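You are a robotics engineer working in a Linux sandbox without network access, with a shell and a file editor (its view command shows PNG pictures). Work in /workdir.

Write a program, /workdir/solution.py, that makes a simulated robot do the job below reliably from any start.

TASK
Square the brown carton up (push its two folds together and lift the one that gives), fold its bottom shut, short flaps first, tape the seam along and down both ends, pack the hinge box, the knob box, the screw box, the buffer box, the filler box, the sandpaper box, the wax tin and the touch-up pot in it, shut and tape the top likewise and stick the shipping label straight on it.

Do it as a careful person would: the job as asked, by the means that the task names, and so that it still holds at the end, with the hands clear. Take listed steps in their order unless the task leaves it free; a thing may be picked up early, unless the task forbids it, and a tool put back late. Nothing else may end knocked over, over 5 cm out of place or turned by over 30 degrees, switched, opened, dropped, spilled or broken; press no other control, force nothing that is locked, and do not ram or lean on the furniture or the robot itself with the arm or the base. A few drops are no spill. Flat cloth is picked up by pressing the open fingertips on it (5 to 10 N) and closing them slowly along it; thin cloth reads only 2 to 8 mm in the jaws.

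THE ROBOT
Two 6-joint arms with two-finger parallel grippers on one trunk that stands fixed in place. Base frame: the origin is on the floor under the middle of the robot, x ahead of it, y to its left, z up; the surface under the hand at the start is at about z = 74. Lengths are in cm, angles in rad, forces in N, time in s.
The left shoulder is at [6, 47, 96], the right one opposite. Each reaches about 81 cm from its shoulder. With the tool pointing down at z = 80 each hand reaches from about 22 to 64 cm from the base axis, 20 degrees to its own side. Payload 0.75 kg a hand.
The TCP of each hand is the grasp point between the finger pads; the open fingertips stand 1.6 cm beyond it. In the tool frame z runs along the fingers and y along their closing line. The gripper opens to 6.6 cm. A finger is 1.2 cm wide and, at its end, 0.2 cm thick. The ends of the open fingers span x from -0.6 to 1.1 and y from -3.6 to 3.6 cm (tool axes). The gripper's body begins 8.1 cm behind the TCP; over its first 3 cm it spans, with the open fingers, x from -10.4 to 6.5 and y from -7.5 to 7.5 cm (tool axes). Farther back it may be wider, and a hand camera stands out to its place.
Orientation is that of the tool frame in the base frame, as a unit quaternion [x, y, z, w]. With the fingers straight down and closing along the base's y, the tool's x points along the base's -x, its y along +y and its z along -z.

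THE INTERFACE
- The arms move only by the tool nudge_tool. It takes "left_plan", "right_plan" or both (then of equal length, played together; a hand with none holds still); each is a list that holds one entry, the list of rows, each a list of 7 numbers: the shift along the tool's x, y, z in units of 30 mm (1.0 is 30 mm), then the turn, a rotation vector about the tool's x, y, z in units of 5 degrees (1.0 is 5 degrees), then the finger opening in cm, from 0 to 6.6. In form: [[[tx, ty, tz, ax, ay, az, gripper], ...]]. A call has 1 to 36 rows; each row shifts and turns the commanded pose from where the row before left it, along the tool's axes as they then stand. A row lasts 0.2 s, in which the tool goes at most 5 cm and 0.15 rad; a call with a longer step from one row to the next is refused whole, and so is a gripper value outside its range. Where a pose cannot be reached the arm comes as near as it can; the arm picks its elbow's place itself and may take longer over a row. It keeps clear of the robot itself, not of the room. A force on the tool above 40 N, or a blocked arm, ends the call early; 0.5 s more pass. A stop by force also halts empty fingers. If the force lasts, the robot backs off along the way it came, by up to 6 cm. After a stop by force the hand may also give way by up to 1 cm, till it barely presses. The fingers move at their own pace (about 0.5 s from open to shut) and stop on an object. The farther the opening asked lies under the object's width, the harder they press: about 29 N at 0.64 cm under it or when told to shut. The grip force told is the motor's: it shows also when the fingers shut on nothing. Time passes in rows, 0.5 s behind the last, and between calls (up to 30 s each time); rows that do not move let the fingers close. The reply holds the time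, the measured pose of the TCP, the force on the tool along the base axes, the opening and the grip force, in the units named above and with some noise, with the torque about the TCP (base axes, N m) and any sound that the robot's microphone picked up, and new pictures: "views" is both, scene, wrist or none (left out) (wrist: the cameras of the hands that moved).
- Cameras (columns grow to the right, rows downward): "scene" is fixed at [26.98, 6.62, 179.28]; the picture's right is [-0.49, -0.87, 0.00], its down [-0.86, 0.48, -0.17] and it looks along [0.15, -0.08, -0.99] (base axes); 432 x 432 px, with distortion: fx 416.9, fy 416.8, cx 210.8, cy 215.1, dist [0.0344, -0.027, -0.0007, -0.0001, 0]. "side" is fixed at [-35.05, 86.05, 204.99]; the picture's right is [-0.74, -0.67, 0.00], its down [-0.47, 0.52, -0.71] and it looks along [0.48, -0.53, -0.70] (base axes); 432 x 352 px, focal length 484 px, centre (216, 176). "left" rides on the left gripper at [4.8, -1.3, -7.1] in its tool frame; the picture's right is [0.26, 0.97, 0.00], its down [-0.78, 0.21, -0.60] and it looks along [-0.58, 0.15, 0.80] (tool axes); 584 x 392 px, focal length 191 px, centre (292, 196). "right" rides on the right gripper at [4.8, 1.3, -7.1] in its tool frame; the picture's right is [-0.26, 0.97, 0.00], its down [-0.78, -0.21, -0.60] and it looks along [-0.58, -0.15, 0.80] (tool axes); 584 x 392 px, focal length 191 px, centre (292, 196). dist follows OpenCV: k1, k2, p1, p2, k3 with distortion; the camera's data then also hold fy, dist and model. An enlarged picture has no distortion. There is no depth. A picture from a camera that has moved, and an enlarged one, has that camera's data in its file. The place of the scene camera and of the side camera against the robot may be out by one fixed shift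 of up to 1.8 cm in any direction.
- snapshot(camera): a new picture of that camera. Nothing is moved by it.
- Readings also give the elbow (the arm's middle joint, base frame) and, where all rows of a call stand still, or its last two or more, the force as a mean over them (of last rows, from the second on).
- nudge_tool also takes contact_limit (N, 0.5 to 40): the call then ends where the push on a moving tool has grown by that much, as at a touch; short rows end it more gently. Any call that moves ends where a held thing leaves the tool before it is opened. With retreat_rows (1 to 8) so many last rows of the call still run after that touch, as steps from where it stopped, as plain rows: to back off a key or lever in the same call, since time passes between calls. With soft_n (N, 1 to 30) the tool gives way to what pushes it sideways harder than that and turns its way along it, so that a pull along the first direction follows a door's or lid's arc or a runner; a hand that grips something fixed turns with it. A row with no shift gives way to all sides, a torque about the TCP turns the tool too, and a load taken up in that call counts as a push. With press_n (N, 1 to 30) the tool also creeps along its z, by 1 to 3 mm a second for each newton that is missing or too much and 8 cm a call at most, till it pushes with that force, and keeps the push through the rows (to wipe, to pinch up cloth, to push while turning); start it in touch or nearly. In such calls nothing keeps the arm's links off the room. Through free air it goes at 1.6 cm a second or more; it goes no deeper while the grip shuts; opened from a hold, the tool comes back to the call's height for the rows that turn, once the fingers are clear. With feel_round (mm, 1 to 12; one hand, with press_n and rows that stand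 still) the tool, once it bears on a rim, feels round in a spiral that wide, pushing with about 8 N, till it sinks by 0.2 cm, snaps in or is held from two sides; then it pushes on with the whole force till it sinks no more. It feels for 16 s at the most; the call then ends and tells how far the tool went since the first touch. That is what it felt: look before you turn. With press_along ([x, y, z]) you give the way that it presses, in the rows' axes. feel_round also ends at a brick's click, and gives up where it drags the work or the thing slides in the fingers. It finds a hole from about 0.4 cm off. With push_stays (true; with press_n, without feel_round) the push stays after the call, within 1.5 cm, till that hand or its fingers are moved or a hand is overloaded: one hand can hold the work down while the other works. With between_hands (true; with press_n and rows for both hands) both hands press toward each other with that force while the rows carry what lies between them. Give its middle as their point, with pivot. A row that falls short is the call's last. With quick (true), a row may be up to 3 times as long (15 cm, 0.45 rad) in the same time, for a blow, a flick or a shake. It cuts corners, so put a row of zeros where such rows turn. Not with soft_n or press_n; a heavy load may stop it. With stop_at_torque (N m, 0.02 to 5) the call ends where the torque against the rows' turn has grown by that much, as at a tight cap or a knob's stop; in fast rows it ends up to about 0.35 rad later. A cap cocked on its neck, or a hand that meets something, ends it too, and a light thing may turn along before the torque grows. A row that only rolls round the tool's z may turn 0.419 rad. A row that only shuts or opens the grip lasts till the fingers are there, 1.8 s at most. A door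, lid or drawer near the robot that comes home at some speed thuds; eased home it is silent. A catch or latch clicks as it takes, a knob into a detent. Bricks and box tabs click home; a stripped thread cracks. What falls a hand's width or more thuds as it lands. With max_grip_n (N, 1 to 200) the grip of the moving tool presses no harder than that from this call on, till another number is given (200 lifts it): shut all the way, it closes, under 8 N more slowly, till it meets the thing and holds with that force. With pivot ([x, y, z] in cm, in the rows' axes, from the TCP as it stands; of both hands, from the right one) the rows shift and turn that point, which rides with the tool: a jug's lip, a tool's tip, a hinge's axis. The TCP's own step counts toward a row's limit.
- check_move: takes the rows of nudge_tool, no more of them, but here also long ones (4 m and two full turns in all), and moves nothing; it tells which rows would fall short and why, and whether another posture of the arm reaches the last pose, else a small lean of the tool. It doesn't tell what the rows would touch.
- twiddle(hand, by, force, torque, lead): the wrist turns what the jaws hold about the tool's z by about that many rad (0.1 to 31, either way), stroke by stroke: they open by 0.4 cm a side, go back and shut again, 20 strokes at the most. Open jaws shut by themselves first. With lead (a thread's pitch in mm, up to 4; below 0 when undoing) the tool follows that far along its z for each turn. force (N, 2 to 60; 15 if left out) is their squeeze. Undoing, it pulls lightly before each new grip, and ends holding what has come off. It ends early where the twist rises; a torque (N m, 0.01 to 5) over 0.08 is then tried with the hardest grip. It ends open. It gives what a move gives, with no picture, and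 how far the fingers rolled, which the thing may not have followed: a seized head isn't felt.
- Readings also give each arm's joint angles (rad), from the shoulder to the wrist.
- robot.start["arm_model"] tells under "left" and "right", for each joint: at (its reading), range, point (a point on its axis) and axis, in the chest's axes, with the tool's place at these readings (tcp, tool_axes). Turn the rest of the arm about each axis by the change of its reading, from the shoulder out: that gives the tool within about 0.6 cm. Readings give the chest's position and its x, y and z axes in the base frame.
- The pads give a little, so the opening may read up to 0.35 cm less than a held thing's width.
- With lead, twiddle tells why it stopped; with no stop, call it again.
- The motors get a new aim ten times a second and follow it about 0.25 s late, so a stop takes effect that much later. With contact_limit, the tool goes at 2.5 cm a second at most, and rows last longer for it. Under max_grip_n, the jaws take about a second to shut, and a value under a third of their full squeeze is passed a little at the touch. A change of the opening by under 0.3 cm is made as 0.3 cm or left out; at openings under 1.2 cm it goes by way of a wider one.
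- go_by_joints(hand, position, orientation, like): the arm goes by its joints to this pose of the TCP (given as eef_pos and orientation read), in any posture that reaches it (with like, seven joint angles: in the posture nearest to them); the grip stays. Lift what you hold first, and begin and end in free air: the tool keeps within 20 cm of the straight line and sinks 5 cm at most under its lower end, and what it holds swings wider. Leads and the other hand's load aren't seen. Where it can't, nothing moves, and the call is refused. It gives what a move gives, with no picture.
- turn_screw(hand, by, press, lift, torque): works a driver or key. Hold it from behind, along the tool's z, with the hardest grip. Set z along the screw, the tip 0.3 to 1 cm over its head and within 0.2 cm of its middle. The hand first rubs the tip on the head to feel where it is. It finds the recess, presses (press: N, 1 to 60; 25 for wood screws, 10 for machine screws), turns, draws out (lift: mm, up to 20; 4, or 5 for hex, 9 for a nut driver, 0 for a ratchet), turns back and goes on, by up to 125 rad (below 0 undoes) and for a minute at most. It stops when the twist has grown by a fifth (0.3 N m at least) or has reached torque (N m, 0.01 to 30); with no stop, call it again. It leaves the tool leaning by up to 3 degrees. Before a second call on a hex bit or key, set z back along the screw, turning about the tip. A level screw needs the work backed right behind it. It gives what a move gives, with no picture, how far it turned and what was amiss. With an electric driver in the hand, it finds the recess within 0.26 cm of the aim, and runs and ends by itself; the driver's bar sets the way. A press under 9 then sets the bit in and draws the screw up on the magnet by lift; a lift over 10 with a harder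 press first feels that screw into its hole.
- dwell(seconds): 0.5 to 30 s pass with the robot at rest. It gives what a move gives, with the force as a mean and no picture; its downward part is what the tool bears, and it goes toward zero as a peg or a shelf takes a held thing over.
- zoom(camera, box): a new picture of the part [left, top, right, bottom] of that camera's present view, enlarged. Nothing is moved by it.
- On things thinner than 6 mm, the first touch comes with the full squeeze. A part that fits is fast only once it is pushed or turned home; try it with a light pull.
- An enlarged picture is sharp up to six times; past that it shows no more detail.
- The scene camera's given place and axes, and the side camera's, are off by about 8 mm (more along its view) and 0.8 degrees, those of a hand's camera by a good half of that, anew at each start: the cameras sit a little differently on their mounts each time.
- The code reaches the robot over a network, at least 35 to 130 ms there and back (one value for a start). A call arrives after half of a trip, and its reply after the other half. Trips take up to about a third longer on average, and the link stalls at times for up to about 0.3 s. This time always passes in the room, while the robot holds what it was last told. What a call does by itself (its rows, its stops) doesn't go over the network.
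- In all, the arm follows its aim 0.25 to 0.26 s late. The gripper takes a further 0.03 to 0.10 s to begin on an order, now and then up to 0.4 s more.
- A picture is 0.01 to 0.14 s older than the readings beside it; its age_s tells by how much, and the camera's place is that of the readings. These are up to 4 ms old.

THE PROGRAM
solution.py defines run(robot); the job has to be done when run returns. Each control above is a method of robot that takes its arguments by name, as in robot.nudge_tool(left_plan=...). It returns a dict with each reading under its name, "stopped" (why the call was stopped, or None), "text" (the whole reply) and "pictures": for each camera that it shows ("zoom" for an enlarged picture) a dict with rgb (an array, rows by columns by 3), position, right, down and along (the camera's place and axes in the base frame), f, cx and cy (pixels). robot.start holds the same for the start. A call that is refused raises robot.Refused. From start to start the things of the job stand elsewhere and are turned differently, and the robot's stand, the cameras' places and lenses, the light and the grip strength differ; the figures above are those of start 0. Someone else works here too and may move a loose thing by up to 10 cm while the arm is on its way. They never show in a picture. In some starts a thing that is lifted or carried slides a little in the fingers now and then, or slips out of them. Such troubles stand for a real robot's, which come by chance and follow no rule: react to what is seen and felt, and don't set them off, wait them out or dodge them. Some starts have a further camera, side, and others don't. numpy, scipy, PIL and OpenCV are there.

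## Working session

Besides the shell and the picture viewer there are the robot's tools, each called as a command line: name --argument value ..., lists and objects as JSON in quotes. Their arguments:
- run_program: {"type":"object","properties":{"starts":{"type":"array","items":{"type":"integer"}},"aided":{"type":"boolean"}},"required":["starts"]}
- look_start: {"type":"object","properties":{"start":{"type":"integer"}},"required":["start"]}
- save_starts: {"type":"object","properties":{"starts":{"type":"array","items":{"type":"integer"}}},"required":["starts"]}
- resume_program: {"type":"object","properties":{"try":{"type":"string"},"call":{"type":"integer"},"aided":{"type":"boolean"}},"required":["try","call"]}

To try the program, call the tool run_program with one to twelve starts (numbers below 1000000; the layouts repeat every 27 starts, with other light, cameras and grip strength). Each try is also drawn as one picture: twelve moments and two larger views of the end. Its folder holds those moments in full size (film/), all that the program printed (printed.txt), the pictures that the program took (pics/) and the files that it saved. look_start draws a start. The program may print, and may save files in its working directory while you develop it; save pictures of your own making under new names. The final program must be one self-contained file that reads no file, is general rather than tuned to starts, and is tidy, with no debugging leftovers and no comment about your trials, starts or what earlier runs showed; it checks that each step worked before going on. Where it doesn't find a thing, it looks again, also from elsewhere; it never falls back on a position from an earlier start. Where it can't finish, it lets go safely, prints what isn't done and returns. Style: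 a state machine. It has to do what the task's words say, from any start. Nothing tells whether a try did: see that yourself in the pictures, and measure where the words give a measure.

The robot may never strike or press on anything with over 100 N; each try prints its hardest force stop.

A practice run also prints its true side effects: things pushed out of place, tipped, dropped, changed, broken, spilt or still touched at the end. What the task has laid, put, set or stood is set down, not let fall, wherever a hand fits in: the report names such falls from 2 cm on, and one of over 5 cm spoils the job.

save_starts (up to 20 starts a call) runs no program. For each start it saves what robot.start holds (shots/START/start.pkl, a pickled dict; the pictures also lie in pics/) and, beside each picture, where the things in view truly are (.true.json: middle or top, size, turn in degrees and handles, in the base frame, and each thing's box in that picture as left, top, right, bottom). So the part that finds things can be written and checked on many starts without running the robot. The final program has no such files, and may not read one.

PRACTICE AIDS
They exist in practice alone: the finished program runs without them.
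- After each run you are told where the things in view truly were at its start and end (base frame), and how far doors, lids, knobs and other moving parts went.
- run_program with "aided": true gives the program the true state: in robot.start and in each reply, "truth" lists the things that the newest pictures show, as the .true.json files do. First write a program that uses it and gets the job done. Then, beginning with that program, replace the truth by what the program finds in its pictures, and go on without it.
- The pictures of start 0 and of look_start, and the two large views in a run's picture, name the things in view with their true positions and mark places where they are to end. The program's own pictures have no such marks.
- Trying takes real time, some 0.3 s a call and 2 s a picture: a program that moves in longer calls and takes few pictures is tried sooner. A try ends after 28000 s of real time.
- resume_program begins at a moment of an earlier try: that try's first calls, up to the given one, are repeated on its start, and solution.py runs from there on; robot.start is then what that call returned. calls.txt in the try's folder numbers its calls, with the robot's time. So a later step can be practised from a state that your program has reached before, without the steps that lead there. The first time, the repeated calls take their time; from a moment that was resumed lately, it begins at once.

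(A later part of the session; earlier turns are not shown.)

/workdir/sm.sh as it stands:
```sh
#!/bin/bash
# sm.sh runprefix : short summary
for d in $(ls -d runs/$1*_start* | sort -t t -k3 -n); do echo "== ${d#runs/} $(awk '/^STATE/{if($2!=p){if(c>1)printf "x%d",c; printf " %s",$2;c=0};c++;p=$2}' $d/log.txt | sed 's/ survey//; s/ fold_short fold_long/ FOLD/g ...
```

```bash
cd /workdir && ./sm.sh 091 "TROUBLE|TAPE|not done|Not done" 14 | cut -c1-220
```

```text
== 091_start60  clear R clearx2 OPEN square assess stand FOLD fetch_gun tape R assess fetch_gun tape | return_gun 384 t 649 | wall 26 91 
  NOTE 26 pick:1875 row 4 (left hand): the held thing left the tool; the commanded pose is now the measured one
TROUBLE clear 26 row 4 (left hand): the held thing left the tool; the commanded pose is now the measured one [1802, 1820]
  TAPE N 0 0.0 0.00 - 0 . -0.1,-13.9,-3.5,L-15 trim [0.45 -0.08 1.16]
  TAPE N 0 0.0 0.40 - 0 . 0.1,-14.0,-3.8,L-12 trim [0.56 -0.08 1.22]
  TAPE N 0 1.1 0.30 - 0 . 1.2,-13.9,-3.9,L-13 trim [0.67 -0.08 1.26]
  TAPE N 0 -1.1 0.30 - 0 . -0.8,-14.1,-4.0,L-12 trim [0.66 -0.08 1.29]
  TAPE N 0 2.0 0.30 - 0 . 2.4,-14.2,-4.1,L-12 trim [0.62 -0.08 1.29]
  TAPE N 1 0.0 0.00 - 0 . 0.2,-14.1,-3.0,L-14 trim [0.62 -0.08 1.33]
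  TAPE N 2 0.0 0.00 - 0 . -0.0,-13.9,-1.9,L-14 trim [0.63 -0.08 1.37]
  TAPE N 3 0.0 0.00 - 0 . -0.3,-14.1,-1.0,L-14 trim [0.68 -0.08 1.36]
  TAPE N 2 0.0 0.40 - 0 . 0.2,-13.9,-2.1,L-13 trim [0.65 -0.08 1.41]
  TAPE N 2 1.1 0.30 - 0 . 0.8,-14.0,-2.2,L-13 trim [0.72 -0.08 1.43]
  TAPE N 2 -1.1 0.30 - 0 . -1.3,-14.0,-2.1,L-13 trim [0.75 -0.08 1.38]
  TAPE N 2 2.0 0.30 - 0 . 2.0,-13.9,-2.2,L-13 trim [0.77 -0.08 1.41]
== 091_start62  clearx2 OPEN square assess stand FOLD TAPE | turn_over 241 t 437 | wall 25 90 
  TAPE N 0 0.0 0.00 RIP 1 . 0.1,-13.7,-3.3,L-18 trim [0.55 -0.25 1. ]
  TAPE N 1 0.0 0.00 - 1 . 0.4,-13.7,-2.4,L-18 trim [0.6 -0.25 1.13]
  TAPE N 2 0.0 0.00 - 1 . 0.1,-13.7,-1.3,L-18 trim [0.74 -0.25 1.24]
  TAPE N 3 0.0 0.00 - 1 . 0.3,-13.8,-0.2,L-18 trim [0.68 -0.25 1.27]
  TAPE N 2 0.0 0.40 - 1 . 0.3,-13.8,-1.4,L-16 trim [0.65 -0.25 1.32]
  TAPE N 2 1.1 0.30 - 1 . 1.4,-13.7,-1.2,L-17 trim [0.67 -0.25 1.3 ]
  TAPE N 2 -1.1 0.30 - 1 . -0.8,-13.6,-1.0,L-17 trim [0.66 -0.25 1.15]
  TAPE N 2 2.0 0.30 - 1 . 2.3,-13.8,-1.4,L-16 trim [0.66 -0.25 1.2 ]
  TAPE S 0 0.0 0.00 RIP 2 . 0.2,-12.7,1.3,L-11 trim [0.31 0.11 1.12]
  TAPE S 1 0.0 0.00 - 2 . . trim [0.13 -0.08 1.12]
  TAPE S 2 0.0 0.00 - 2 . 0.1,-10.0,1.6,L-12 trim [0.12 -0.23 1.12]
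  TAPE S 3 0.0 0.00 RIP 3 . . trim [0.15 -0.19 1.12]
  TAPE S 4 0.0 0.00 - 3 . . trim [0.2 -0.16 1.12]
  TAPE S 5 0.0 0.00 RIP 4 . . trim [0.19 -0.13 1.12]
== 091_start65  clear R clearx2 OPEN square assess stand FOLD TAPE | turn_over 239 t 450 | wall 30 92 
  NOTE 17 pick:1875 row 4 (left hand): the held thing left the tool; the commanded pose is now the measured one
TROUBLE clear 17 row 4 (left hand): the held thing left the tool; the commanded pose is now the measured one [1802, 1820]
  TAPE N 0 0.0 0.00 RIP 1 . 0.1,-13.7,-3.9,L-17 trim [0.56 -0.19 1.33]
  TAPE N 1 0.0 0.00 RIP 2 . 0.0,-13.7,-2.9,L-17 trim [0.62 -0.19 1.42]
  TAPE N 2 0.0 0.00 - 2 . 0.0,-13.6,-1.8,L-17 trim [0.66 -0.19 1.47]
  TAPE N 3 0.0 0.00 RIP 3 . -0.1,-13.9,-0.8,L-17 trim [0.61 -0.19 1.46]
  TAPE S 0 0.0 0.00 RIP 4 . 0.1,-11.8,1.4,L-13 trim [0.3 -0.34 1.17]
  TAPE S 1 0.0 0.00 - 4 . . trim [0.16 -0.44 1.17]
  TAPE S 2 0.0 0.00 RIP 5 . . trim [0.09 -0.52 1.17]
  TAPE S 3 0.0 0.00 - 5 . . trim [0.09 -0.44 1.17]
  TAPE S 4 0.0 0.00 - 5 . -0.2,-8.0,1.5,L-13 trim [0.16 -0.35 1.17]
  TAPE S 5 0.0 0.00 RIP 6 . . trim [0.16 -0.42 1.17]
  TAPE S 6 0.0 0.00 - 6 . . trim [0.13 -0.35 1.17]
  TAPE S 7 0.0 0.00 RIP 7 . . trim [0.19 -0.33 1.17]
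== 091_start66  clearx2 OPEN square assess stand FOLD TAPE | turn_over 268 t 502 | wall 25 87 
  TAPE N 0 0.0 0.00 - 0 . 0.9,-14.0,-4.2,L-15 trim [0.47 0.09 0.79]
  TAPE N 0 0.0 0.40 RIP 1 . 1.0,-13.8,-4.3,L-15 trim [0.58 0.09 0.93]
  TAPE N 1 0.0 0.40 RIP 2 . 0.8,-13.9,-3.2,L-14 trim [0.62 0.09 0.98]
  TAPE N 2 0.0 0.40 - 2 . 0.9,-13.8,-2.2,L-15 trim [0.6 0.09 1.02]
  TAPE N 3 0.0 0.40 RIP 3 . 0.7,-14.0,-1.3,L-14 trim [0.56 0.09 1.13]
  TAPE S 0 0.0 0.00 RIP 4 . 0.6,-13.5,0.6,L-8 trim [0.2 0.6 0.96]
  TAPE S 1 0.0 0.00 - 4 . . trim [0.04 0.52 0.96]
  TAPE S 2 0.0 0.00 RIP 5 . . trim [0.01 0.26 0.96]
  TAPE S 3 0.0 0.00 - 5 . . trim [-0.04 0.15 0.96]
  TAPE S 4 0.0 0.00 - 5 . -0.4,-7.5,1.4,L-13 trim [-0.02 0.02 0.96]
  TAPE S 5 0.0 0.00 - 5 . -0.4,-6.9,1.3,L-13 trim [-0.04 0.02 0.96]
  TAPE S 4 0.0 0.40 - 5 . -0.7,-6.6,1.4,L-17 trim [-0.07 -0.08 0.96]
  TAPE S 4 1.1 0.30 RIP 6 . . trim [-0.1 -0.01 0.96]
  TAPE S 5 1.1 0.30 - 6 . . trim [-0.03 0.06 0.96]
== 091_start69  clearx2 OPEN square assess stand FOLD TAPE TAPE | turn_over 326 t 604 | wall 26 91 
  TAPE N 0 0.0 0.00 RIP 1 . -0.1,-13.8,-3.7,L-17 trim [0.5 0.15 0.99]
  TAPE N 1 0.0 0.00 - 1 . -0.4,-13.8,-2.6,L-17 trim [0.66 0.15 1.06]
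  TAPE N 2 0.0 0.00 - 1 . -0.5,-13.8,-1.6,L-17 trim [0.76 0.15 1.15]
  TAPE N 3 0.0 0.00 RIP 2 . -0.2,-13.7,-0.5,L-17 trim [0.72 0.15 1.19]
  TAPE S 0 0.0 0.00 RIP 3 . -0.3,-12.1,1.4,L-12 trim [0.41 0.32 0.95]
  TAPE S 1 0.0 0.00 - 3 . . trim [0.32 0.26 0.95]
  TAPE S 2 0.0 0.00 - 3 . -0.4,-10.0,1.5,L-12 trim [0.26 0.26 0.95]
  TAPE S 3 0.0 0.00 RIP 4 . . trim [0.26 0.25 0.95]
  TAPE S 4 0.0 0.00 - 4 . . trim [0.23 0.28 0.95]
  TAPE S 5 0.0 0.00 RIP 5 . . trim [0.24 0.28 0.95]
  TAPE S 6 0.0 0.00 - 5 . . trim [0.21 0.34 0.95]
  TAPE S 7 0.0 0.00 RIP 6 . . trim [0.2 0.29 0.95]
  TAPE S 8 0.0 0.00 - 6 . . trim [0.16 0.2 0.95]
  TAPE S 9 0.0 0.00 RIP 7 . . trim [0.12 0.22 0.95]
== 091_start70  clear R clearx2 OPEN square assess stand FOLD TAPE | turn_over 246 t 464 | wall 32 91 
  NOTE 14 pick:1875 row 4 (left hand): the held thing left the tool; the commanded pose is now the measured one
TROUBLE clear 14 row 4 (left hand): the held thing left the tool; the commanded pose is now the measured one [1802, 1820]
  TAPE N 0 0.0 0.00 RIP 1 . -0.6,-13.8,-3.9,L-15 trim [0.41 -0.1 1.08]
  TAPE N 1 0.0 0.00 RIP 2 . -0.7,-14.0,-2.8,L-14 trim [0.54 -0.1 1.14]
  TAPE N 2 0.0 0.00 RIP 3 . -0.7,-14.0,-1.9,L-14 trim [0.57 -0.1 1.2 ]
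  TAPE N 3 0.0 0.00 RIP 4 . -0.8,-14.0,-0.9,L-14 trim [0.62 -0.1 1.2 ]
  TAPE S 0 0.0 0.00 RIP 5 . -0.6,-11.2,1.4,L-13 trim [0.22 -0.25 1.02]
  TAPE S 1 0.0 0.00 - 5 . . trim [0.16 -0.32 1.02]
  TAPE S 2 0.0 0.00 RIP 6 . . trim [0.09 -0.32 1.02]
  TAPE S 3 0.0 0.00 - 6 . . trim [0.09 -0.34 1.02]
  TAPE S 4 0.0 0.00 RIP 7 . . trim [0.12 -0.32 1.02]
  TAPE S 5 0.0 0.00 - 7 . . trim [0.1 -0.31 1.02]
  TAPE S 6 0.0 0.00 RIP 8 . . trim [0.08 -0.4 1.02]
  TAPE S 7 0.0 0.00 - 8 . . trim [-0.03 -0.39 1.02]
== 091_start71  clearx2 OPEN square assess stand FOLD TAPE | turn_over 257 t 479 | wall 31 92 
  TAPE N 0 0.0 0.00 RIP 1 . 0.1,-13.8,-3.7,L-18 trim [0.3 0.02 0.67]
  TAPE N 1 0.0 0.00 - 1 . 0.2,-13.9,-2.8,L-17 trim [0.44 0.02 0.73]
  TAPE N 2 0.0 0.00 - 1 . 0.3,-13.9,-1.9,L-17 trim [0.49 0.02 0.84]
  TAPE N 3 0.0 0.00 - 1 . -0.2,-13.8,-0.7,L-17 trim [0.61 0.02 0.89]
  TAPE N 2 0.0 0.40 RIP 2 . 0.4,-13.9,-2.0,L-15 trim [0.55 0.02 0.98]
  TAPE N 3 0.0 0.40 RIP 3 . 0.2,-13.9,-0.9,L-16 trim [0.5 0.02 1. ]
  TAPE S 0 0.0 0.00 RIP 4 . 0.3,-13.4,0.7,L-10 trim [0.13 0.4 0.77]
  TAPE S 1 0.0 0.00 - 4 . . trim [0.06 0.6 0.77]
  TAPE S 2 0.0 0.00 RIP 5 . . trim [-0.06 0.2 0.77]
  TAPE S 3 0.0 0.00 - 5 . . trim [-0.07 0. 0.77]
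  TAPE S 4 0.0 0.00 - 5 . -0.5,-8.2,1.6,L-12 trim [-0.07 -0.1 0.77]
  TAPE S 5 0.0 0.00 RIP 6 . . trim [-0.07 -0.16 0.77]
  TAPE S 6 0.0 0.00 - 6 . . trim [-0.05 -0.16 0.77]
  TAPE S 7 0.0 0.00 RIP 7 . . trim [-0.08 -0.19 0.77]
== 091_start75  clearx2 OPEN square assess stand FOLD TAPE | turn_over 238 t 444 | wall 26 88 
  TAPE N 0 0.0 0.00 RIP 1 . -0.4,-13.9,-3.8,L-16 trim [0.41 0.05 0.75]
  TAPE N 1 0.0 0.00 RIP 2 . -0.1,-13.8,-2.8,L-16 trim [0.5 0.05 0.8 ]
  TAPE N 2 0.0 0.00 - 2 . -0.2,-13.9,-1.9,L-16 trim [0.6 0.05 0.88]
  TAPE N 3 0.0 0.00 RIP 3 . -0.3,-13.8,-0.8,L-16 trim [0.61 0.05 0.91]
  TAPE S 0 0.0 0.00 RIP 4 . -0.1,-11.7,1.4,L-12 trim [0.22 -0.02 0.69]
  TAPE S 1 0.0 0.00 - 4 . . trim [0.13 -0.07 0.69]
  TAPE S 2 0.0 0.00 RIP 5 . . trim [0.06 -0.23 0.69]
  TAPE S 3 0.0 0.00 - 5 . . trim [0.06 -0.24 0.69]
  TAPE S 4 0.0 0.00 RIP 6 . . trim [0.03 -0.26 0.69]
  TAPE S 5 0.0 0.00 - 6 . . trim [0.01 -0.19 0.69]
  TAPE S 6 0.0 0.00 RIP 7 . . trim [0.08 -0.2 0.69]
  TAPE S 7 0.0 0.00 - 7 . . trim [0.13 -0.22 0.69]
  TAPE S 8 0.0 0.00 RIP 8 . . trim [0.12 -0.24 0.69]
  TAPE S 9 0.0 0.00 - 8 . . trim [0.12 -0.28 0.69]
== 091_start78  clear OPEN square assess stand FOLD TAPE | turn_over 212 t 391 | wall 25 92 
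  TAPE N 0 0.0 0.00 RIP 1 . 0.1,-13.9,-3.7,L-17 trim [0.57 0.17 0.91]
  TAPE N 1 0.0 0.00 RIP 2 . -0.0,-13.9,-2.7,L-17 trim [0.67 0.17 1. ]
  TAPE N 2 0.0 0.00 - 2 . 0.1,-13.8,-1.6,L-17 trim [0.72 0.17 1.06]
  TAPE N 3 0.0 0.00 - 2 . 0.1,-13.8,-0.5,L-18 trim [0.72 0.17 1.08]
  TAPE S 0 0.0 0.00 RIP 3 . 0.2,-12.1,1.4,L-12 trim [0.36 0.33 0.92]
  TAPE S 1 0.0 0.00 - 3 . . trim [0.28 0.32 0.92]
  TAPE S 2 0.0 0.00 - 3 . -0.1,-10.1,1.5,L-12 trim [0.25 0.28 0.92]
  TAPE S 3 0.0 0.00 RIP 4 . . trim [0.22 0.22 0.92]
  TAPE S 4 0.0 0.00 - 4 . . trim [0.2 0.23 0.92]
  TAPE S 5 0.0 0.00 RIP 5 . . trim [0.18 0.23 0.92]
  TAPE S 6 0.0 0.00 - 5 . . trim [0.19 0.23 0.92]
  TAPE S 7 0.0 0.00 RIP 6 . . trim [0.23 0.23 0.92]
  TAPE S 8 0.0 0.00 - 6 . . trim [0.24 0.18 0.92]
  TAPE S 9 0.0 0.00 RIP 7 . . trim [0.21 0.22 0.92]
== 091_start80  clearx2 OPEN square assess stand FOLD TAPE | turn_over 228 t 407 | wall 32 90 
  TAPE N 0 0.0 0.00 RIP 1 . -0.9,-13.8,-4.5,L-17 trim [0.48 0.09 0.88]
  TAPE N 1 0.0 0.00 RIP 2 . -1.1,-13.8,-3.6,L-16 trim [0.7 0.09 1.03]
  TAPE N 2 0.0 0.00 - 2 . -1.0,-13.8,-2.5,L-17 trim [0.86 0.09 1.12]
  TAPE N 3 0.0 0.00 RIP 3 . -0.9,-13.7,-1.3,L-17 trim [0.82 0.09 1.1 ]
  TAPE S 0 0.0 0.00 RIP 4 . -0.5,-12.1,1.4,L-12 trim [0.24 0.08 1.03]
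  TAPE S 1 0.0 0.00 - 4 . . trim [0.09 -0.09 1.03]
  TAPE S 2 0.0 0.00 RIP 5 . . trim [0.01 -0.27 1.03]
  TAPE S 3 0.0 0.00 - 5 . . trim [-0.04 -0.29 1.03]
  TAPE S 4 0.0 0.00 - 5 . -1.1,-8.1,1.4,L-13 trim [-0.06 -0.28 1.03]
  TAPE S 5 0.0 0.00 RIP 6 . . trim [-0.06 -0.25 1.03]
  TAPE S 6 0.0 0.00 - 6 . . trim [-0.03 -0.2 1.03]
  TAPE S 7 0.0 0.00 RIP 7 . . trim [-0.05 -0.22 1.03]
  TAPE S 8 0.0 0.00 - 7 . . trim [-0.04 -0.2 1.03]
  TAPE S 9 0.0 0.00 RIP 8 . . trim [-0.06 -0.22 1.03]
== 091_start83  clear OPEN square assess stand R assess stand FOLD fetch_gun R assess TAPE | turn_over 284 t 564 | wall 25 92 92 
  NOTE 105 stand:2044 left hand out of reach, approached as far as the arm can: row 10 (row 10: the arm can't take that pose from 
TROUBLE stand 105 left hand out of reach, approached as far as the arm can: row 10 (row 10: the arm can't take that pose from this
TROUBLE fetch_gun 172 row 4 (right hand):  40 N
  TAPE N 0 0.0 0.00 RIP 1 . -0.6,-13.8,-3.7,L-15 trim [0.43 0.23 0.95]
  TAPE N 1 0.0 0.00 RIP 2 . -0.4,-14.0,-2.7,L-14 trim [0.49 0.23 1.1 ]
  TAPE N 2 0.0 0.00 RIP 3 . -0.6,-14.0,-1.7,L-14 trim [0.53 0.23 1.23]
  TAPE N 3 0.0 0.00 - 3 . -0.7,-13.8,-0.5,L-15 trim [0.54 0.23 1.3 ]
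  TAPE S 0 0.0 0.00 - 3 . -0.7,-12.1,1.4,L-10 trim [0.24 0.24 1.05]
  TAPE S 1 0.0 0.00 - 3 . -0.6,-10.7,1.3,L-11 trim [0.13 0.17 1.05]
  TAPE S 0 0.0 0.40 RIP 4 . -0.7,-11.5,1.4,L-12 trim [0.07 0.09 1.05]
  TAPE S 1 0.0 0.40 - 4 . . trim [-0.03 0.03 1.05]
  TAPE S 2 0.0 0.40 RIP 5 . . trim [-0.03 0.02 1.05]
  TAPE S 3 0.0 0.40 - 5 . . trim [-0.07 0.08 1.05]
  TAPE S 4 0.0 0.40 RIP 6 . . trim [-0.04 0.06 1.05]
== 091_start86  clearx2 OPEN square assess square R assess square R assess square R assess square give_up | done 168 t 325 | wall 24 26 26 26 26 
TROUBLE square 128 the filler box is out of reach [1961, 1820]
TROUBLE square 139 the filler box is out of reach [1961, 1820]
TROUBLE square 151 the filler box is out of reach [1961, 1820]
TROUBLE square 163 the filler box is out of reach [1961, 1820]
```

```bash
cd /workdir && cat src/e_job.py | sed -n 1,470p
```

```text
# ---------------------------------------------------------------- hands and eyes

FOUND = 0.35


class Worker:
    """Knows what stands where, looks again when needed, and moves the arms clear of it all."""

    def __init__(self, robot):
        self.robot, self.motion = robot, Motion(robot)
        self.arms = self.motion.arms
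        self.blank, self.gun, self.label, self.items = Blank(), Gun(), Label(), make_items()
        self.on_bench = [self.blank, self.gun, self.label, *self.items.values()]
        self.fixed, self.packed = [STAND, MAST], {}
        self.carton = self.clutter = None

    def obstacles(self, *without):
        things = [thing for thing in (*self.on_bench, self.carton) if thing is not None and thing not in without]
        blocks = self.fixed + [block for thing in things for block in thing.blocks()]
        if self.carton not in without:
            blocks += [Block.around(name, self.carton.foot @ pose, self.items[name].shapes[0] * vec(0.6, 0.4, 0.7))
                       for name, pose in self.packed.items()]
        return blocks

    def go(self, **options):
        stopped = self.motion.move(**options)
        if stopped:
            raise Trouble(stopped)

    def push(self, speed=1.0, **options):
        self.go(speed=speed, free=False, **options)

    def jaws(self, **openings):
        if self.motion.jaws(rows=4, **openings):
            self.motion.jaws(rows=3, **openings)

    def travel(self, hand, pose, grip=None, posture=0):
        """Goes to the pose by a free way."""
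        arm, other = self.arms[hand], self.arms[LEFT if hand == RIGHT else RIGHT]
        arm.grip = arm.grip if grip is None else grip
        path = route(arm, postures(hand, pose)[0][posture], self.obstacles() + arm_blocks(other) + [BENCH_TOP])
        stopped = self.motion.trace({hand: path}, free=arm.load is None)
        if stopped:
            raise (NoWay if "out of reach" in stopped else Trouble)(stopped)

    def park(self, *hands):
        for hand in hands:
            if self.arms[hand].goal.gap(PARKED[hand])[0] > 1:
                self.travel(hand, PARKED[hand], OPEN)

    def draw_back(self, hand):
        """Takes the hand out of a tight place by the freest short way."""
        arm, obstacles = self.arms[hand], self.obstacles() + [BENCH_TOP]

        def room(pose):
            q = inverse(hand, pose, arm.q)
            return clearance(arm_points(hand, q, arm.grip, arm.load), obstacles) + min(slack(q), (q[2] - 45) / 4, 0)

        for _ in range(3):
            here = arm.pose
            if room(here) < 2.5:
                ways = [here.ahead(-back) + up * EZ + inward * unit(shoulder(hand) - here.p)
                        for back, up, inward in ((0, 6, 0), (3, 4, 0), (5, 1, 0), (0, 5, 2.5))]
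                self.motion.move(**{hand: max(ways, key=lambda pose: room(pose) + room(here.toward(pose, 0.5)))}, speed=1.5, free=False)

    def see(self, *hands):
        """New views of these hands' cameras; follows up loose things that have left their places."""
        views = [View(self.arms[hand], self.robot.snapshot(camera=hand)["pictures"][hand]) for hand in hands]
        for thing in self.on_bench:
            middle = thing.pose @ (thing.mark + patch(-1, 1, -1, 1))
            if any((view.colour_at(middle) == BENCH).mean() > 0.7 for view in views):
                self.search(thing, views, thing.pose.p)
        return views

    def look_at(self, hand, target, eyes):
        other = self.arms[LEFT if hand == RIGHT else RIGHT]
        merit, pose = vantage(self.arms[hand], target, eyes, self.obstacles() + arm_blocks(other) + [BENCH_TOP])
        if merit < 0:
            return []
        try:
            self.travel(hand, pose, OPEN)
        except NoWay:
            return []
        return self.see(hand)

    def search(self, thing, views, near=None):
        others = [other for other in self.on_bench if other.pose and other not in (thing, self.blank) and thing is not self.blank]
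        pose, match = find_thing(views, thing, others, near)
        if match > FOUND:
            thing.pose = pose
        return match > FOUND

    def follow(self, thing, views):
        """Measures the thing anew in these views; tells whether they show it near its place."""
        pose, match = refit(views, thing)
        if match > FOUND + 0.1 and pose.gap(thing.pose)[0] < 2.5:
            thing.pose = pose
            return True
        return self.search(thing, views, thing.pose.p)

    def locate(self, thing, views=()):
        """Finds the thing: in these views, else from above its last place, else all over the bench."""
        views = list(views)
        if views and self.follow(thing, views):
            return
        free = [hand for hand in SIDE if self.arms[hand].load is None]
        target = thing.pose @ thing.mark
        for hand in sorted(free, key=lambda hand: np.linalg.norm(shoulder(hand) - target)):
            views += self.look_at(hand, target, eyes_above(hand, target, 32))
            self.park(hand)
            if self.follow(thing, views):
                return
        for hand, x, y in product(free, (35, 55), (35, 10, -15)):
            target = vec(x, -y * SIDE[hand], TABLE)
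            views += self.look_at(hand, target, eyes_above(hand, target, 34))
            if y == -15:
                self.park(hand)
        if not self.search(thing, views):
            raise Trouble(f"the {thing.name} is nowhere to be seen")

    def view_carton(self, hands, leans):
        target = self.carton.points().mean(axis=0)
        views = []
        for hand, lean in product(hands, leans):
            home = heading(shoulder(hand) - target)
            views += self.look_at(hand, target, [target + rz(home + aside) @ ry(lean) @ EZ * distance
                                                 for aside in (-25, 0, 25) for distance in (34, 38)])
        return views

    def measure_carton(self, *guesses, hands=tuple(SIDE), loose=(12, 12, 12, 12)):
        """Looks at the carton, which should be about like one of the guesses."""
        self.carton = guesses[0]
        views = self.view_carton(hands, (28, 52))
        found, match = fit_carton(views, guesses, loose)
        if match < 0.68:
            views += self.view_carton(hands, (40, 65))
            found, match = fit_carton(views, [near for guess in guesses for near in guess.around()], loose)
        if match < 0.58:
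            raise Trouble("the carton does not look as it should")
        self.carton = found
        return views

    def holds(self, hand, least, most):
        return least < self.arms[hand].opening < most


class Taping:
    """Leads the gun's roller over the carton and presses the tape on centimetre by centimetre. It leaves the roll
    audibly, a length of 2 cm at a time, and only where the roller presses on the seam."""

    def __init__(self, worker, hanging):
        self.worker, self.top, self.hanging, self.heard = worker, worker.carton.top, hanging, worker.motion.heard
        self.skew = plan_skew(self.top, hanging)
        self.aside, self.deeper, self.trim = 0.0, 0.0, 0.4 * EZ
        self.lengths, self.silent, self.misses, self.broken = 0, 2, 0, False

    def tool(self, point, lean):
        return gun_at(self.top, point + self.aside * EX + self.trim, lean, self.skew) @ self.hanging

    def lead(self, *way, speed=1.4):
        """Moves the roller through steps of point and lean."""
        self.heard.clear()
        self.worker.push(right=[self.tool(vec(*point), lean) for point, lean in way], speed=speed, spin=5)

    def correct(self, point, share):
        """Trims the commands by this share of what the roller is off the point."""
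        roller = self.top.inv() @ self.worker.arms[RIGHT].pose @ self.hanging.inv() @ ROLLER
        self.trim = np.clip(self.trim + share * (point + self.aside * EX - roller), -2.2, 2.2)

    def press(self, stretch, cm):
        """Presses the roller on so far along the stretch; tells whether a length came off the roll."""
        part = cm / np.linalg.norm(stretch.last - stretch.first)
        point, lean = stretch.first + (stretch.last - stretch.first) * part, np.interp(part, np.linspace(0, 1, len(stretch.leans)), stretch.leans)
        eased, pressed = point + 0.3 * stretch.normal, point - stretch.normal * stretch.depth * (1 + self.deeper)
        self.lead((eased, lean), (eased, lean), (pressed, lean), speed=1.5)
        self.correct(point, 0.5 * (stretch.normal == 0))
        if self.heard["snap"]:
            self.broken |= 1 < self.lengths < FAR_END.lengths
            self.lengths *= self.lengths > 1
        self.lengths += bool(self.heard["rip"])
        self.silent = 0 if self.heard["rip"] else self.silent + 1
        return self.silent == 0

    def seek(self, stretch, cm):
        """Presses harder and to both sides till the tape sticks."""
        aside, deeper = self.aside, self.deeper
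        for shift, more in ((0, 0.4), (1.1, 0.3), (-1.1, 0.3), (2, 0.3)):
            self.aside, self.deeper = aside + shift, max(deeper, more)
            if self.press(stretch, cm):
                self.misses = 0
                return True
        self.aside, self.deeper, self.silent, self.misses = aside, deeper, 0, self.misses + 1
        if self.misses > 2 and stretch is not FAR_END:
            raise Trouble("the tape does not stick")
        return False

    def lay(self, stretch, halfway=None):
        """Tapes the stretch, going back where a length is overdue; returns how many lengths it has laid there."""
        length, cm, before, self.deeper = round(np.linalg.norm(stretch.last - stretch.first)), 0, self.lengths, 0
        self.lead((stretch.first + 1.2 * stretch.normal, stretch.leans[0]))
        self.correct(stretch.first + 1.2 * stretch.normal, 0.7)
        while cm <= length:
            if halfway and cm > length / 2:
                halfway = halfway()
            if not self.press(stretch, cm) and self.silent > 2:
                back = max(cm - 1, 0)
                cm = back if self.seek(stretch, back) else cm
            cm += 1
        if self.lengths < stretch.lengths and self.silent:
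            self.seek(stretch, length + 0.4)
        return self.lengths - before

    def tear_off(self):
        """Tips the blade onto the tape till it parts."""
        for lean in (50, 43, 36, 29, 22):
            self.lead(((0.5, 12.4, -2.8), lean), speed=0.8)
            if self.heard["snap"]:
                return


# ---------------------------------------------------------------- the job

STEPS = ("squaring the carton", "shutting the bottom", "taping the bottom", "turning the carton over",
         "packing", "shutting the top", "taping the top", "labelling")


class Job(Worker):
    """The state machine: each state is a method that does one step, checks it and names the next state."""

    def __init__(self, robot):
        super().__init__(robot)
        self.work = self.packing = self.gun_home = self.taken = self.label_style = None
        self.filled, self.moved, self.lost, self.passes, self.balked = set(), set(), [], Counter(), Counter()
        self.undone = list(STEPS)

    def step(self, name):
        return name.format("top" if self.carton.stance == UPRIGHT else "bottom")

    def tick(self, name):
        self.undone = [step for step in self.undone if step != self.step(name)]

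    def untick(self, name):
        self.undone = [step for step in STEPS if step in self.undone or step == self.step(name)]

    def survey(self):
        """Calibrates the arms by their cameras and finds everything on the bench."""
        views = []
        for rise, aside in ((0, 0), (4, 10), (8, -10)):
            for poses in SURVEY:
                goals = {hand: postures(hand, Pose(pose.p + rise * EZ, rz(aside * SIDE[hand]) @ pose.R))[0][0]
                         for hand, pose in zip(SIDE, poses)}
                self.motion.swing(**goals, views="wrist")
                views += [View(arm, self.motion.reply["pictures"][hand]) for hand, arm in self.arms.items()]
            calibration = Calibration(views)
            missing = [thing.name for thing in self.on_bench if not self.search(thing, views)]
            if calibration.agreeing > 300 and not missing:
                calibration.lower(np.median([seeming_rise(views, item) for item in self.items.values()]))
                missing = [thing.name for thing in self.on_bench if not self.follow(thing, views)]
                if not missing:
                    break
        else:
            raise Trouble("the cameras do not show " + (", ".join(missing) or "enough"))
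        self.clutter = Clutter(views, self.on_bench)
        self.fixed.append(self.clutter)
        self.choose_workplace()
        return "clear"

    def choose_workplace(self):
        """The carton is taped and packed where both arms reach best, as far as the bench's edge allows."""
        edge = 35 - self.clutter.margin(np.array([(35, -6, TABLE)]))[0]
        ahead = np.clip(edge - 23.5, 0, 3)
        self.work, self.packing = on_table(35.3 + ahead, -9, 56), on_table(33 + ahead, -5, 8)
        self.gun_home = self.gun.pose

    def clear(self):
        """Sets aside the goods that are in the way and slides the flat carton to where there is room to square it."""
        busy = needed_room(self.work, self.packing)
        goods = [item for item in self.items.values() if clearance(busy, item.blocks()) > 0.9]
        plan = plan_squaring(self.blank.pose, 0, self.obstacles(self.blank, *self.items.values()), goods, True)[1]
        self.make_room(plan.room())
        if plan.blank.gap(self.blank.pose)[0] < 1.5:
            return "open_up"
        hand, (first, last) = plan_sliding(self.blank.pose, plan.blank, self.obstacles(self.blank))
        self.park(LEFT if hand == RIGHT else RIGHT)
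        self.travel(hand, first + 7 * EZ, 5)
        self.push(**{hand: [first + 2.5 * EZ, first, last, last + 3 * EZ]})
        self.blank.pose = plan.blank
        self.go(**{hand: last + 16 * EZ})
        self.locate(self.blank, self.see(hand))
        return "clear"

    def make_room(self, *more):
        busy = np.vstack([needed_room(self.work, self.packing), *more])
        for _ in range(10):
            blocking = [item for item in self.items.values() if item in self.on_bench and clearance(busy, item.blocks()) < 0.9]
            if not blocking:
                return
            self.set_aside(blocking, *more)

    def set_aside(self, items, *busy):
        """Moves the one of these items that is best to take to a free place."""
        busy = np.vstack([needed_room(self.work, self.packing), *busy, self.gun_home @ patch(-22, 12, -12, 9),
                          self.label.pose @ patch(-20, 0, -7, 7)])
        if self.blank in self.on_bench:
            busy = np.vstack([busy, self.blank.pose @ patch(-16, 16, FOLD_C - 8, FOLD_A + 4)])
        plans = [(plan_setting_aside(item, busy, self.clutter, self.obstacles(item)), item) for item in items]
        (_, pick, place), item = max(plans, key=lambda plan: plan[0][0])
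        if pick is None:
            self.drag(items)
        elif self.pick(item, *pick):
            self.put_down(item, pick.hand, place @ item_grip(item, pick.pitch), place)
            return item

    def drag(self, items):
        """Draws one of these items, which no hand can take where they stand, into the open."""
        plans = [(*plan_dragging(item, self.obstacles(item)), item) for item in items]
        merit, hand, way, item = max(plans, key=lambda plan: plan[0])
        if merit < 0:
            raise Trouble(f"the {item.name} is out of reach")
        planned = item.pose
        self.park(LEFT if hand == RIGHT else RIGHT)
        self.travel(hand, way[0], 2)
        self.motion.settle(hand)
        self.locate(item, self.see(hand))
        if item.pose.gap(planned)[0] < 1.5 and self.arms[hand].goal.gap(way[0])[0] < 1:
            above, first, last = (pose + (item.pose.p - planned.p) for pose in way)
            self.push(**{hand: [first + 2 * EZ, first, last, last + 2 * EZ]}, speed=0.8)
            item.pose += last.p - first.p
            self.go(**{hand: above + (last.p - first.p)}, speed=2)
            self.locate(item, self.see(hand))

    def pick(self, item, hand, pitch, yaw, lean):
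        """Takes the item up; tells False if it is not where the plan had it."""
        arm, grip, planned = self.arms[hand], item_grip(item, pitch, yaw, lean), item.pose
        self.park(LEFT if hand == RIGHT else RIGHT)
        self.travel(hand, item.pose @ grip + HOVER * EZ, wide_for(item, 2.2 + abs(wrap(yaw, 90)) / 20 * (not item.round)))
        self.motion.settle(hand)
        self.locate(item, self.see(hand))
        if item.round:
            item.pose = Pose(item.pose.p, planned.R)
        cm, degrees = item.pose.gap(planned)
        if cm > 1.5 or degrees > 10 or arm.goal.gap(planned @ grip + HOVER * EZ)[0] > 1:
            return False
        grasp = item.pose @ grip
        self.go(**{hand: [grasp + 4.5 * EZ, grasp]}, speed=1.3)
        self.motion.settle(hand, tries=1)
        self.jaws(**{hand: 0})
        if not self.holds(hand, item.width - 0.9, max(item.width, item.length if item.length < 6 else 0) + 0.6):
            raise Trouble(f"the fingers missed the {item.name}")
        self.on_bench.remove(item)
        self.taken = item, hand, grasp
        arm.load = item_grip(item, pitch).inv() @ item.shapes[0]
        self.push(**{hand: grasp + HOVER * EZ}, speed=1.5)
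        return True

    def lower(self, hand, release):
        """Goes down to the release, or till the load stands, as it may have slid in the fingers."""
        self.push(**{hand: release + 3 * EZ}, speed=1.5)
        self.motion.move(**{hand: release}, speed=0.5, free=False, contact_limit=22)

    def let_go(self, item, hand, spare):
        if not self.holds(hand, item.width - 1.2, OPEN):
            raise Trouble(f"the {item.name} slipped out")
        self.arms[hand].load = self.taken = None
        self.jaws(**{hand: wide_for(item, spare)})

    def put_down(self, item, hand, release, place):
        self.travel(hand, release + HOVER * EZ)
        self.motion.settle(hand)
        self.lower(hand, release + 0.1 * EZ)
        self.let_go(item, hand, 2.2)
        item.pose = place
        self.on_bench.append(item)
        self.push(**{hand: release + HOVER * EZ}, speed=2)
        self.locate(item, self.see(hand))

    def meet_folds(self, plan):
        self.travel(RIGHT, plan.lead_way()[0], 0)
        self.travel(LEFT, plan.stop_way()[0], 0)
        self.motion.settle(LEFT, RIGHT)

    def feel_bench(self, poses):
        """Lowers the fingertips at these poses till the bench holds them back; returns their heights."""
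        self.push(**{hand: pose + 2 * EZ for hand, pose in poses.items()}, speed=1.5)
        sinking = dict(poses)
        for depth in (0.1, 0.4, 0.7):
            self.push(**{hand: pose + -depth * EZ for hand, pose in sinking.items()}, speed=0.5)
            sinking = {hand: pose for hand, pose in sinking.items()
                       if self.arms[hand].force[2] + 30 * (self.arms[hand].pose.p - self.arms[hand].goal.p)[2] < 24}
            if not sinking:
                break
        return {hand: self.arms[hand].tip[2] for hand in poses}

    def open_up(self):
        """Pushes the flat carton's two folds together and lifts the right one, which gives."""
        planned = self.blank.pose
        plan = plan_squaring(planned, 0, self.obstacles(self.blank))[1]
        self.meet_folds(plan)
        self.locate(self.blank, self.see(LEFT, RIGHT))
        if max(self.blank.pose.gap(planned)[0] - 1.5, self.blank.pose.gap(planned)[1] - 4) > 0:
            return "clear"
        plan.blank = self.blank.pose
        beside = {LEFT: plan.stop_way()[1], RIGHT: plan.lead_way()[1]}
        bench = self.feel_bench(beside)
        for lower, higher in ((0, 0), (0, 0.12), (0.1, -0.1), (-0.1, 0.05), (0.15, 0.2)):
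            if self.gives(plan, {LEFT: bench[LEFT] + plan.CREASES[LEFT] - lower, RIGHT: bench[RIGHT] + plan.CREASES[RIGHT] + higher}):
                self.on_bench.remove(self.blank)
                return self.bend(plan, 30)
        self.push(**{hand: pose + 7 * EZ for hand, pose in beside.items()}, speed=2)
        raise Trouble("the flat carton does not give")

    def gives(self, plan, heights):
        """Squeezes the folds with the fingertips at these heights and lifts; lets go again unless the folds come closer."""
        left, right = self.arms.values()
        plan.heights = {hand: height - TABLE for hand, height in heights.items()}
        for out in (1.3, 0.9, 0.6, 0.3, 0):
            self.push(left=plan.stop(0, out), right=plan.lead(0, out))
            for hand, arm in self.arms.items():
                plan.heights[hand] += 0.7 * (heights[hand] - arm.tip[2]) * (out < 1)
        plan.squeeze = force = 0
        while force < 19 and plan.squeeze < 1.8:
            plan.squeeze = min(plan.squeeze + np.clip((22 - force) / 22, 0.2, 0.7), 2)
            self.push(left=plan.stop(0), right=plan.lead(0), speed=0.5)
            force = self.squeeze()
        flat, angles = np.linalg.norm(left.tip - right.tip), np.r_[1:9, 9:31:3]
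        if flat > FOLD_A - FOLD_C - 1.2 and force > 8:
            self.push(left=list(map(plan.stop, angles)), right=list(map(plan.lead, angles)), speed=1.5)
            if np.linalg.norm(left.tip - right.tip) < flat - 0.8:
                return True
            self.push(left=list(map(plan.stop, angles[::-2])), right=list(map(plan.lead, angles[::-2])), speed=2)
        self.push(left=plan.stop(0, 1.6), right=plan.lead(0, 1.6))
        return False

    def square(self):
        """Pushes the folds of a carton that gapes already further together."""
        angle = 87 - self.carton.shear
        blank = self.carton.foot @ Pose((0, 2 * WIDE * sind(self.carton.shear), 0))
        plan = plan_squaring(blank, angle, self.obstacles(self.carton, *self.items.values()), self.items.values())[1]
        self.make_room(plan.room())
        self.meet_folds(plan)
        plan.heights[LEFT] += self.feel_bench({LEFT: plan.stop_way()[1]})[LEFT] - TABLE
        self.push(left=plan.stop(angle, 1.3), right=plan.lead_way()[1], speed=1.5)
        self.push(left=plan.stop(angle), right=plan.lead(angle), speed=0.6)
        return self.bend(plan, angle)

    def bend(self, plan, angle):
        """Leads the fold so far past square that the carton stays square. Once the left hand has made way, only
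        the right one's push from above keeps the carton from sliding; without that push the fold is let down again."""
        left, right = self.arms.values()
        angles = np.linspace(angle, plan.STOPPED, 18)
        self.carton = plan.carton(85, plan.LAST)
        self.push(left=list(map(plan.stop, angles)), right=list(map(plan.lead, angles)), speed=1.5)
        while plan.start and plan.lower < 1.5 and not self.bears_down(RIGHT):
            plan.lower += 0.5
            self.push(right=plan.lead(plan.STOPPED))
        if not self.bears_down(RIGHT):
            plan.reached, self.carton = plan.STOPPED, plan.carton(35, plan.LAST)
            self.push(right=[*map(plan.lead, np.linspace(plan.STOPPED, 35, 10)), plan.lead(28, 2)], speed=2)
            self.push(left=left.goal + plan.blank.R @ vec(0, 3, 9), right=right.goal.ahead(-9), speed=2)
            return "assess"
        self.push(left=[left.goal + plan.blank.R @ way for way in (vec(0, 1, 2), vec(0, 4, 9))], speed=2)
        self.park(LEFT)
        self.push(right=list(map(plan.lead, np.linspace(plan.STOPPED, plan.LAST, 14))), speed=1.5)
        self.robot.dwell(seconds=7)
        plan.reached = plan.LAST
        self.push(right=[*map(plan.lead, np.linspace(plan.LAST, 84, 12)), plan.lead(84).ahead(-7)], speed=1.5)
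        return "assess"
```

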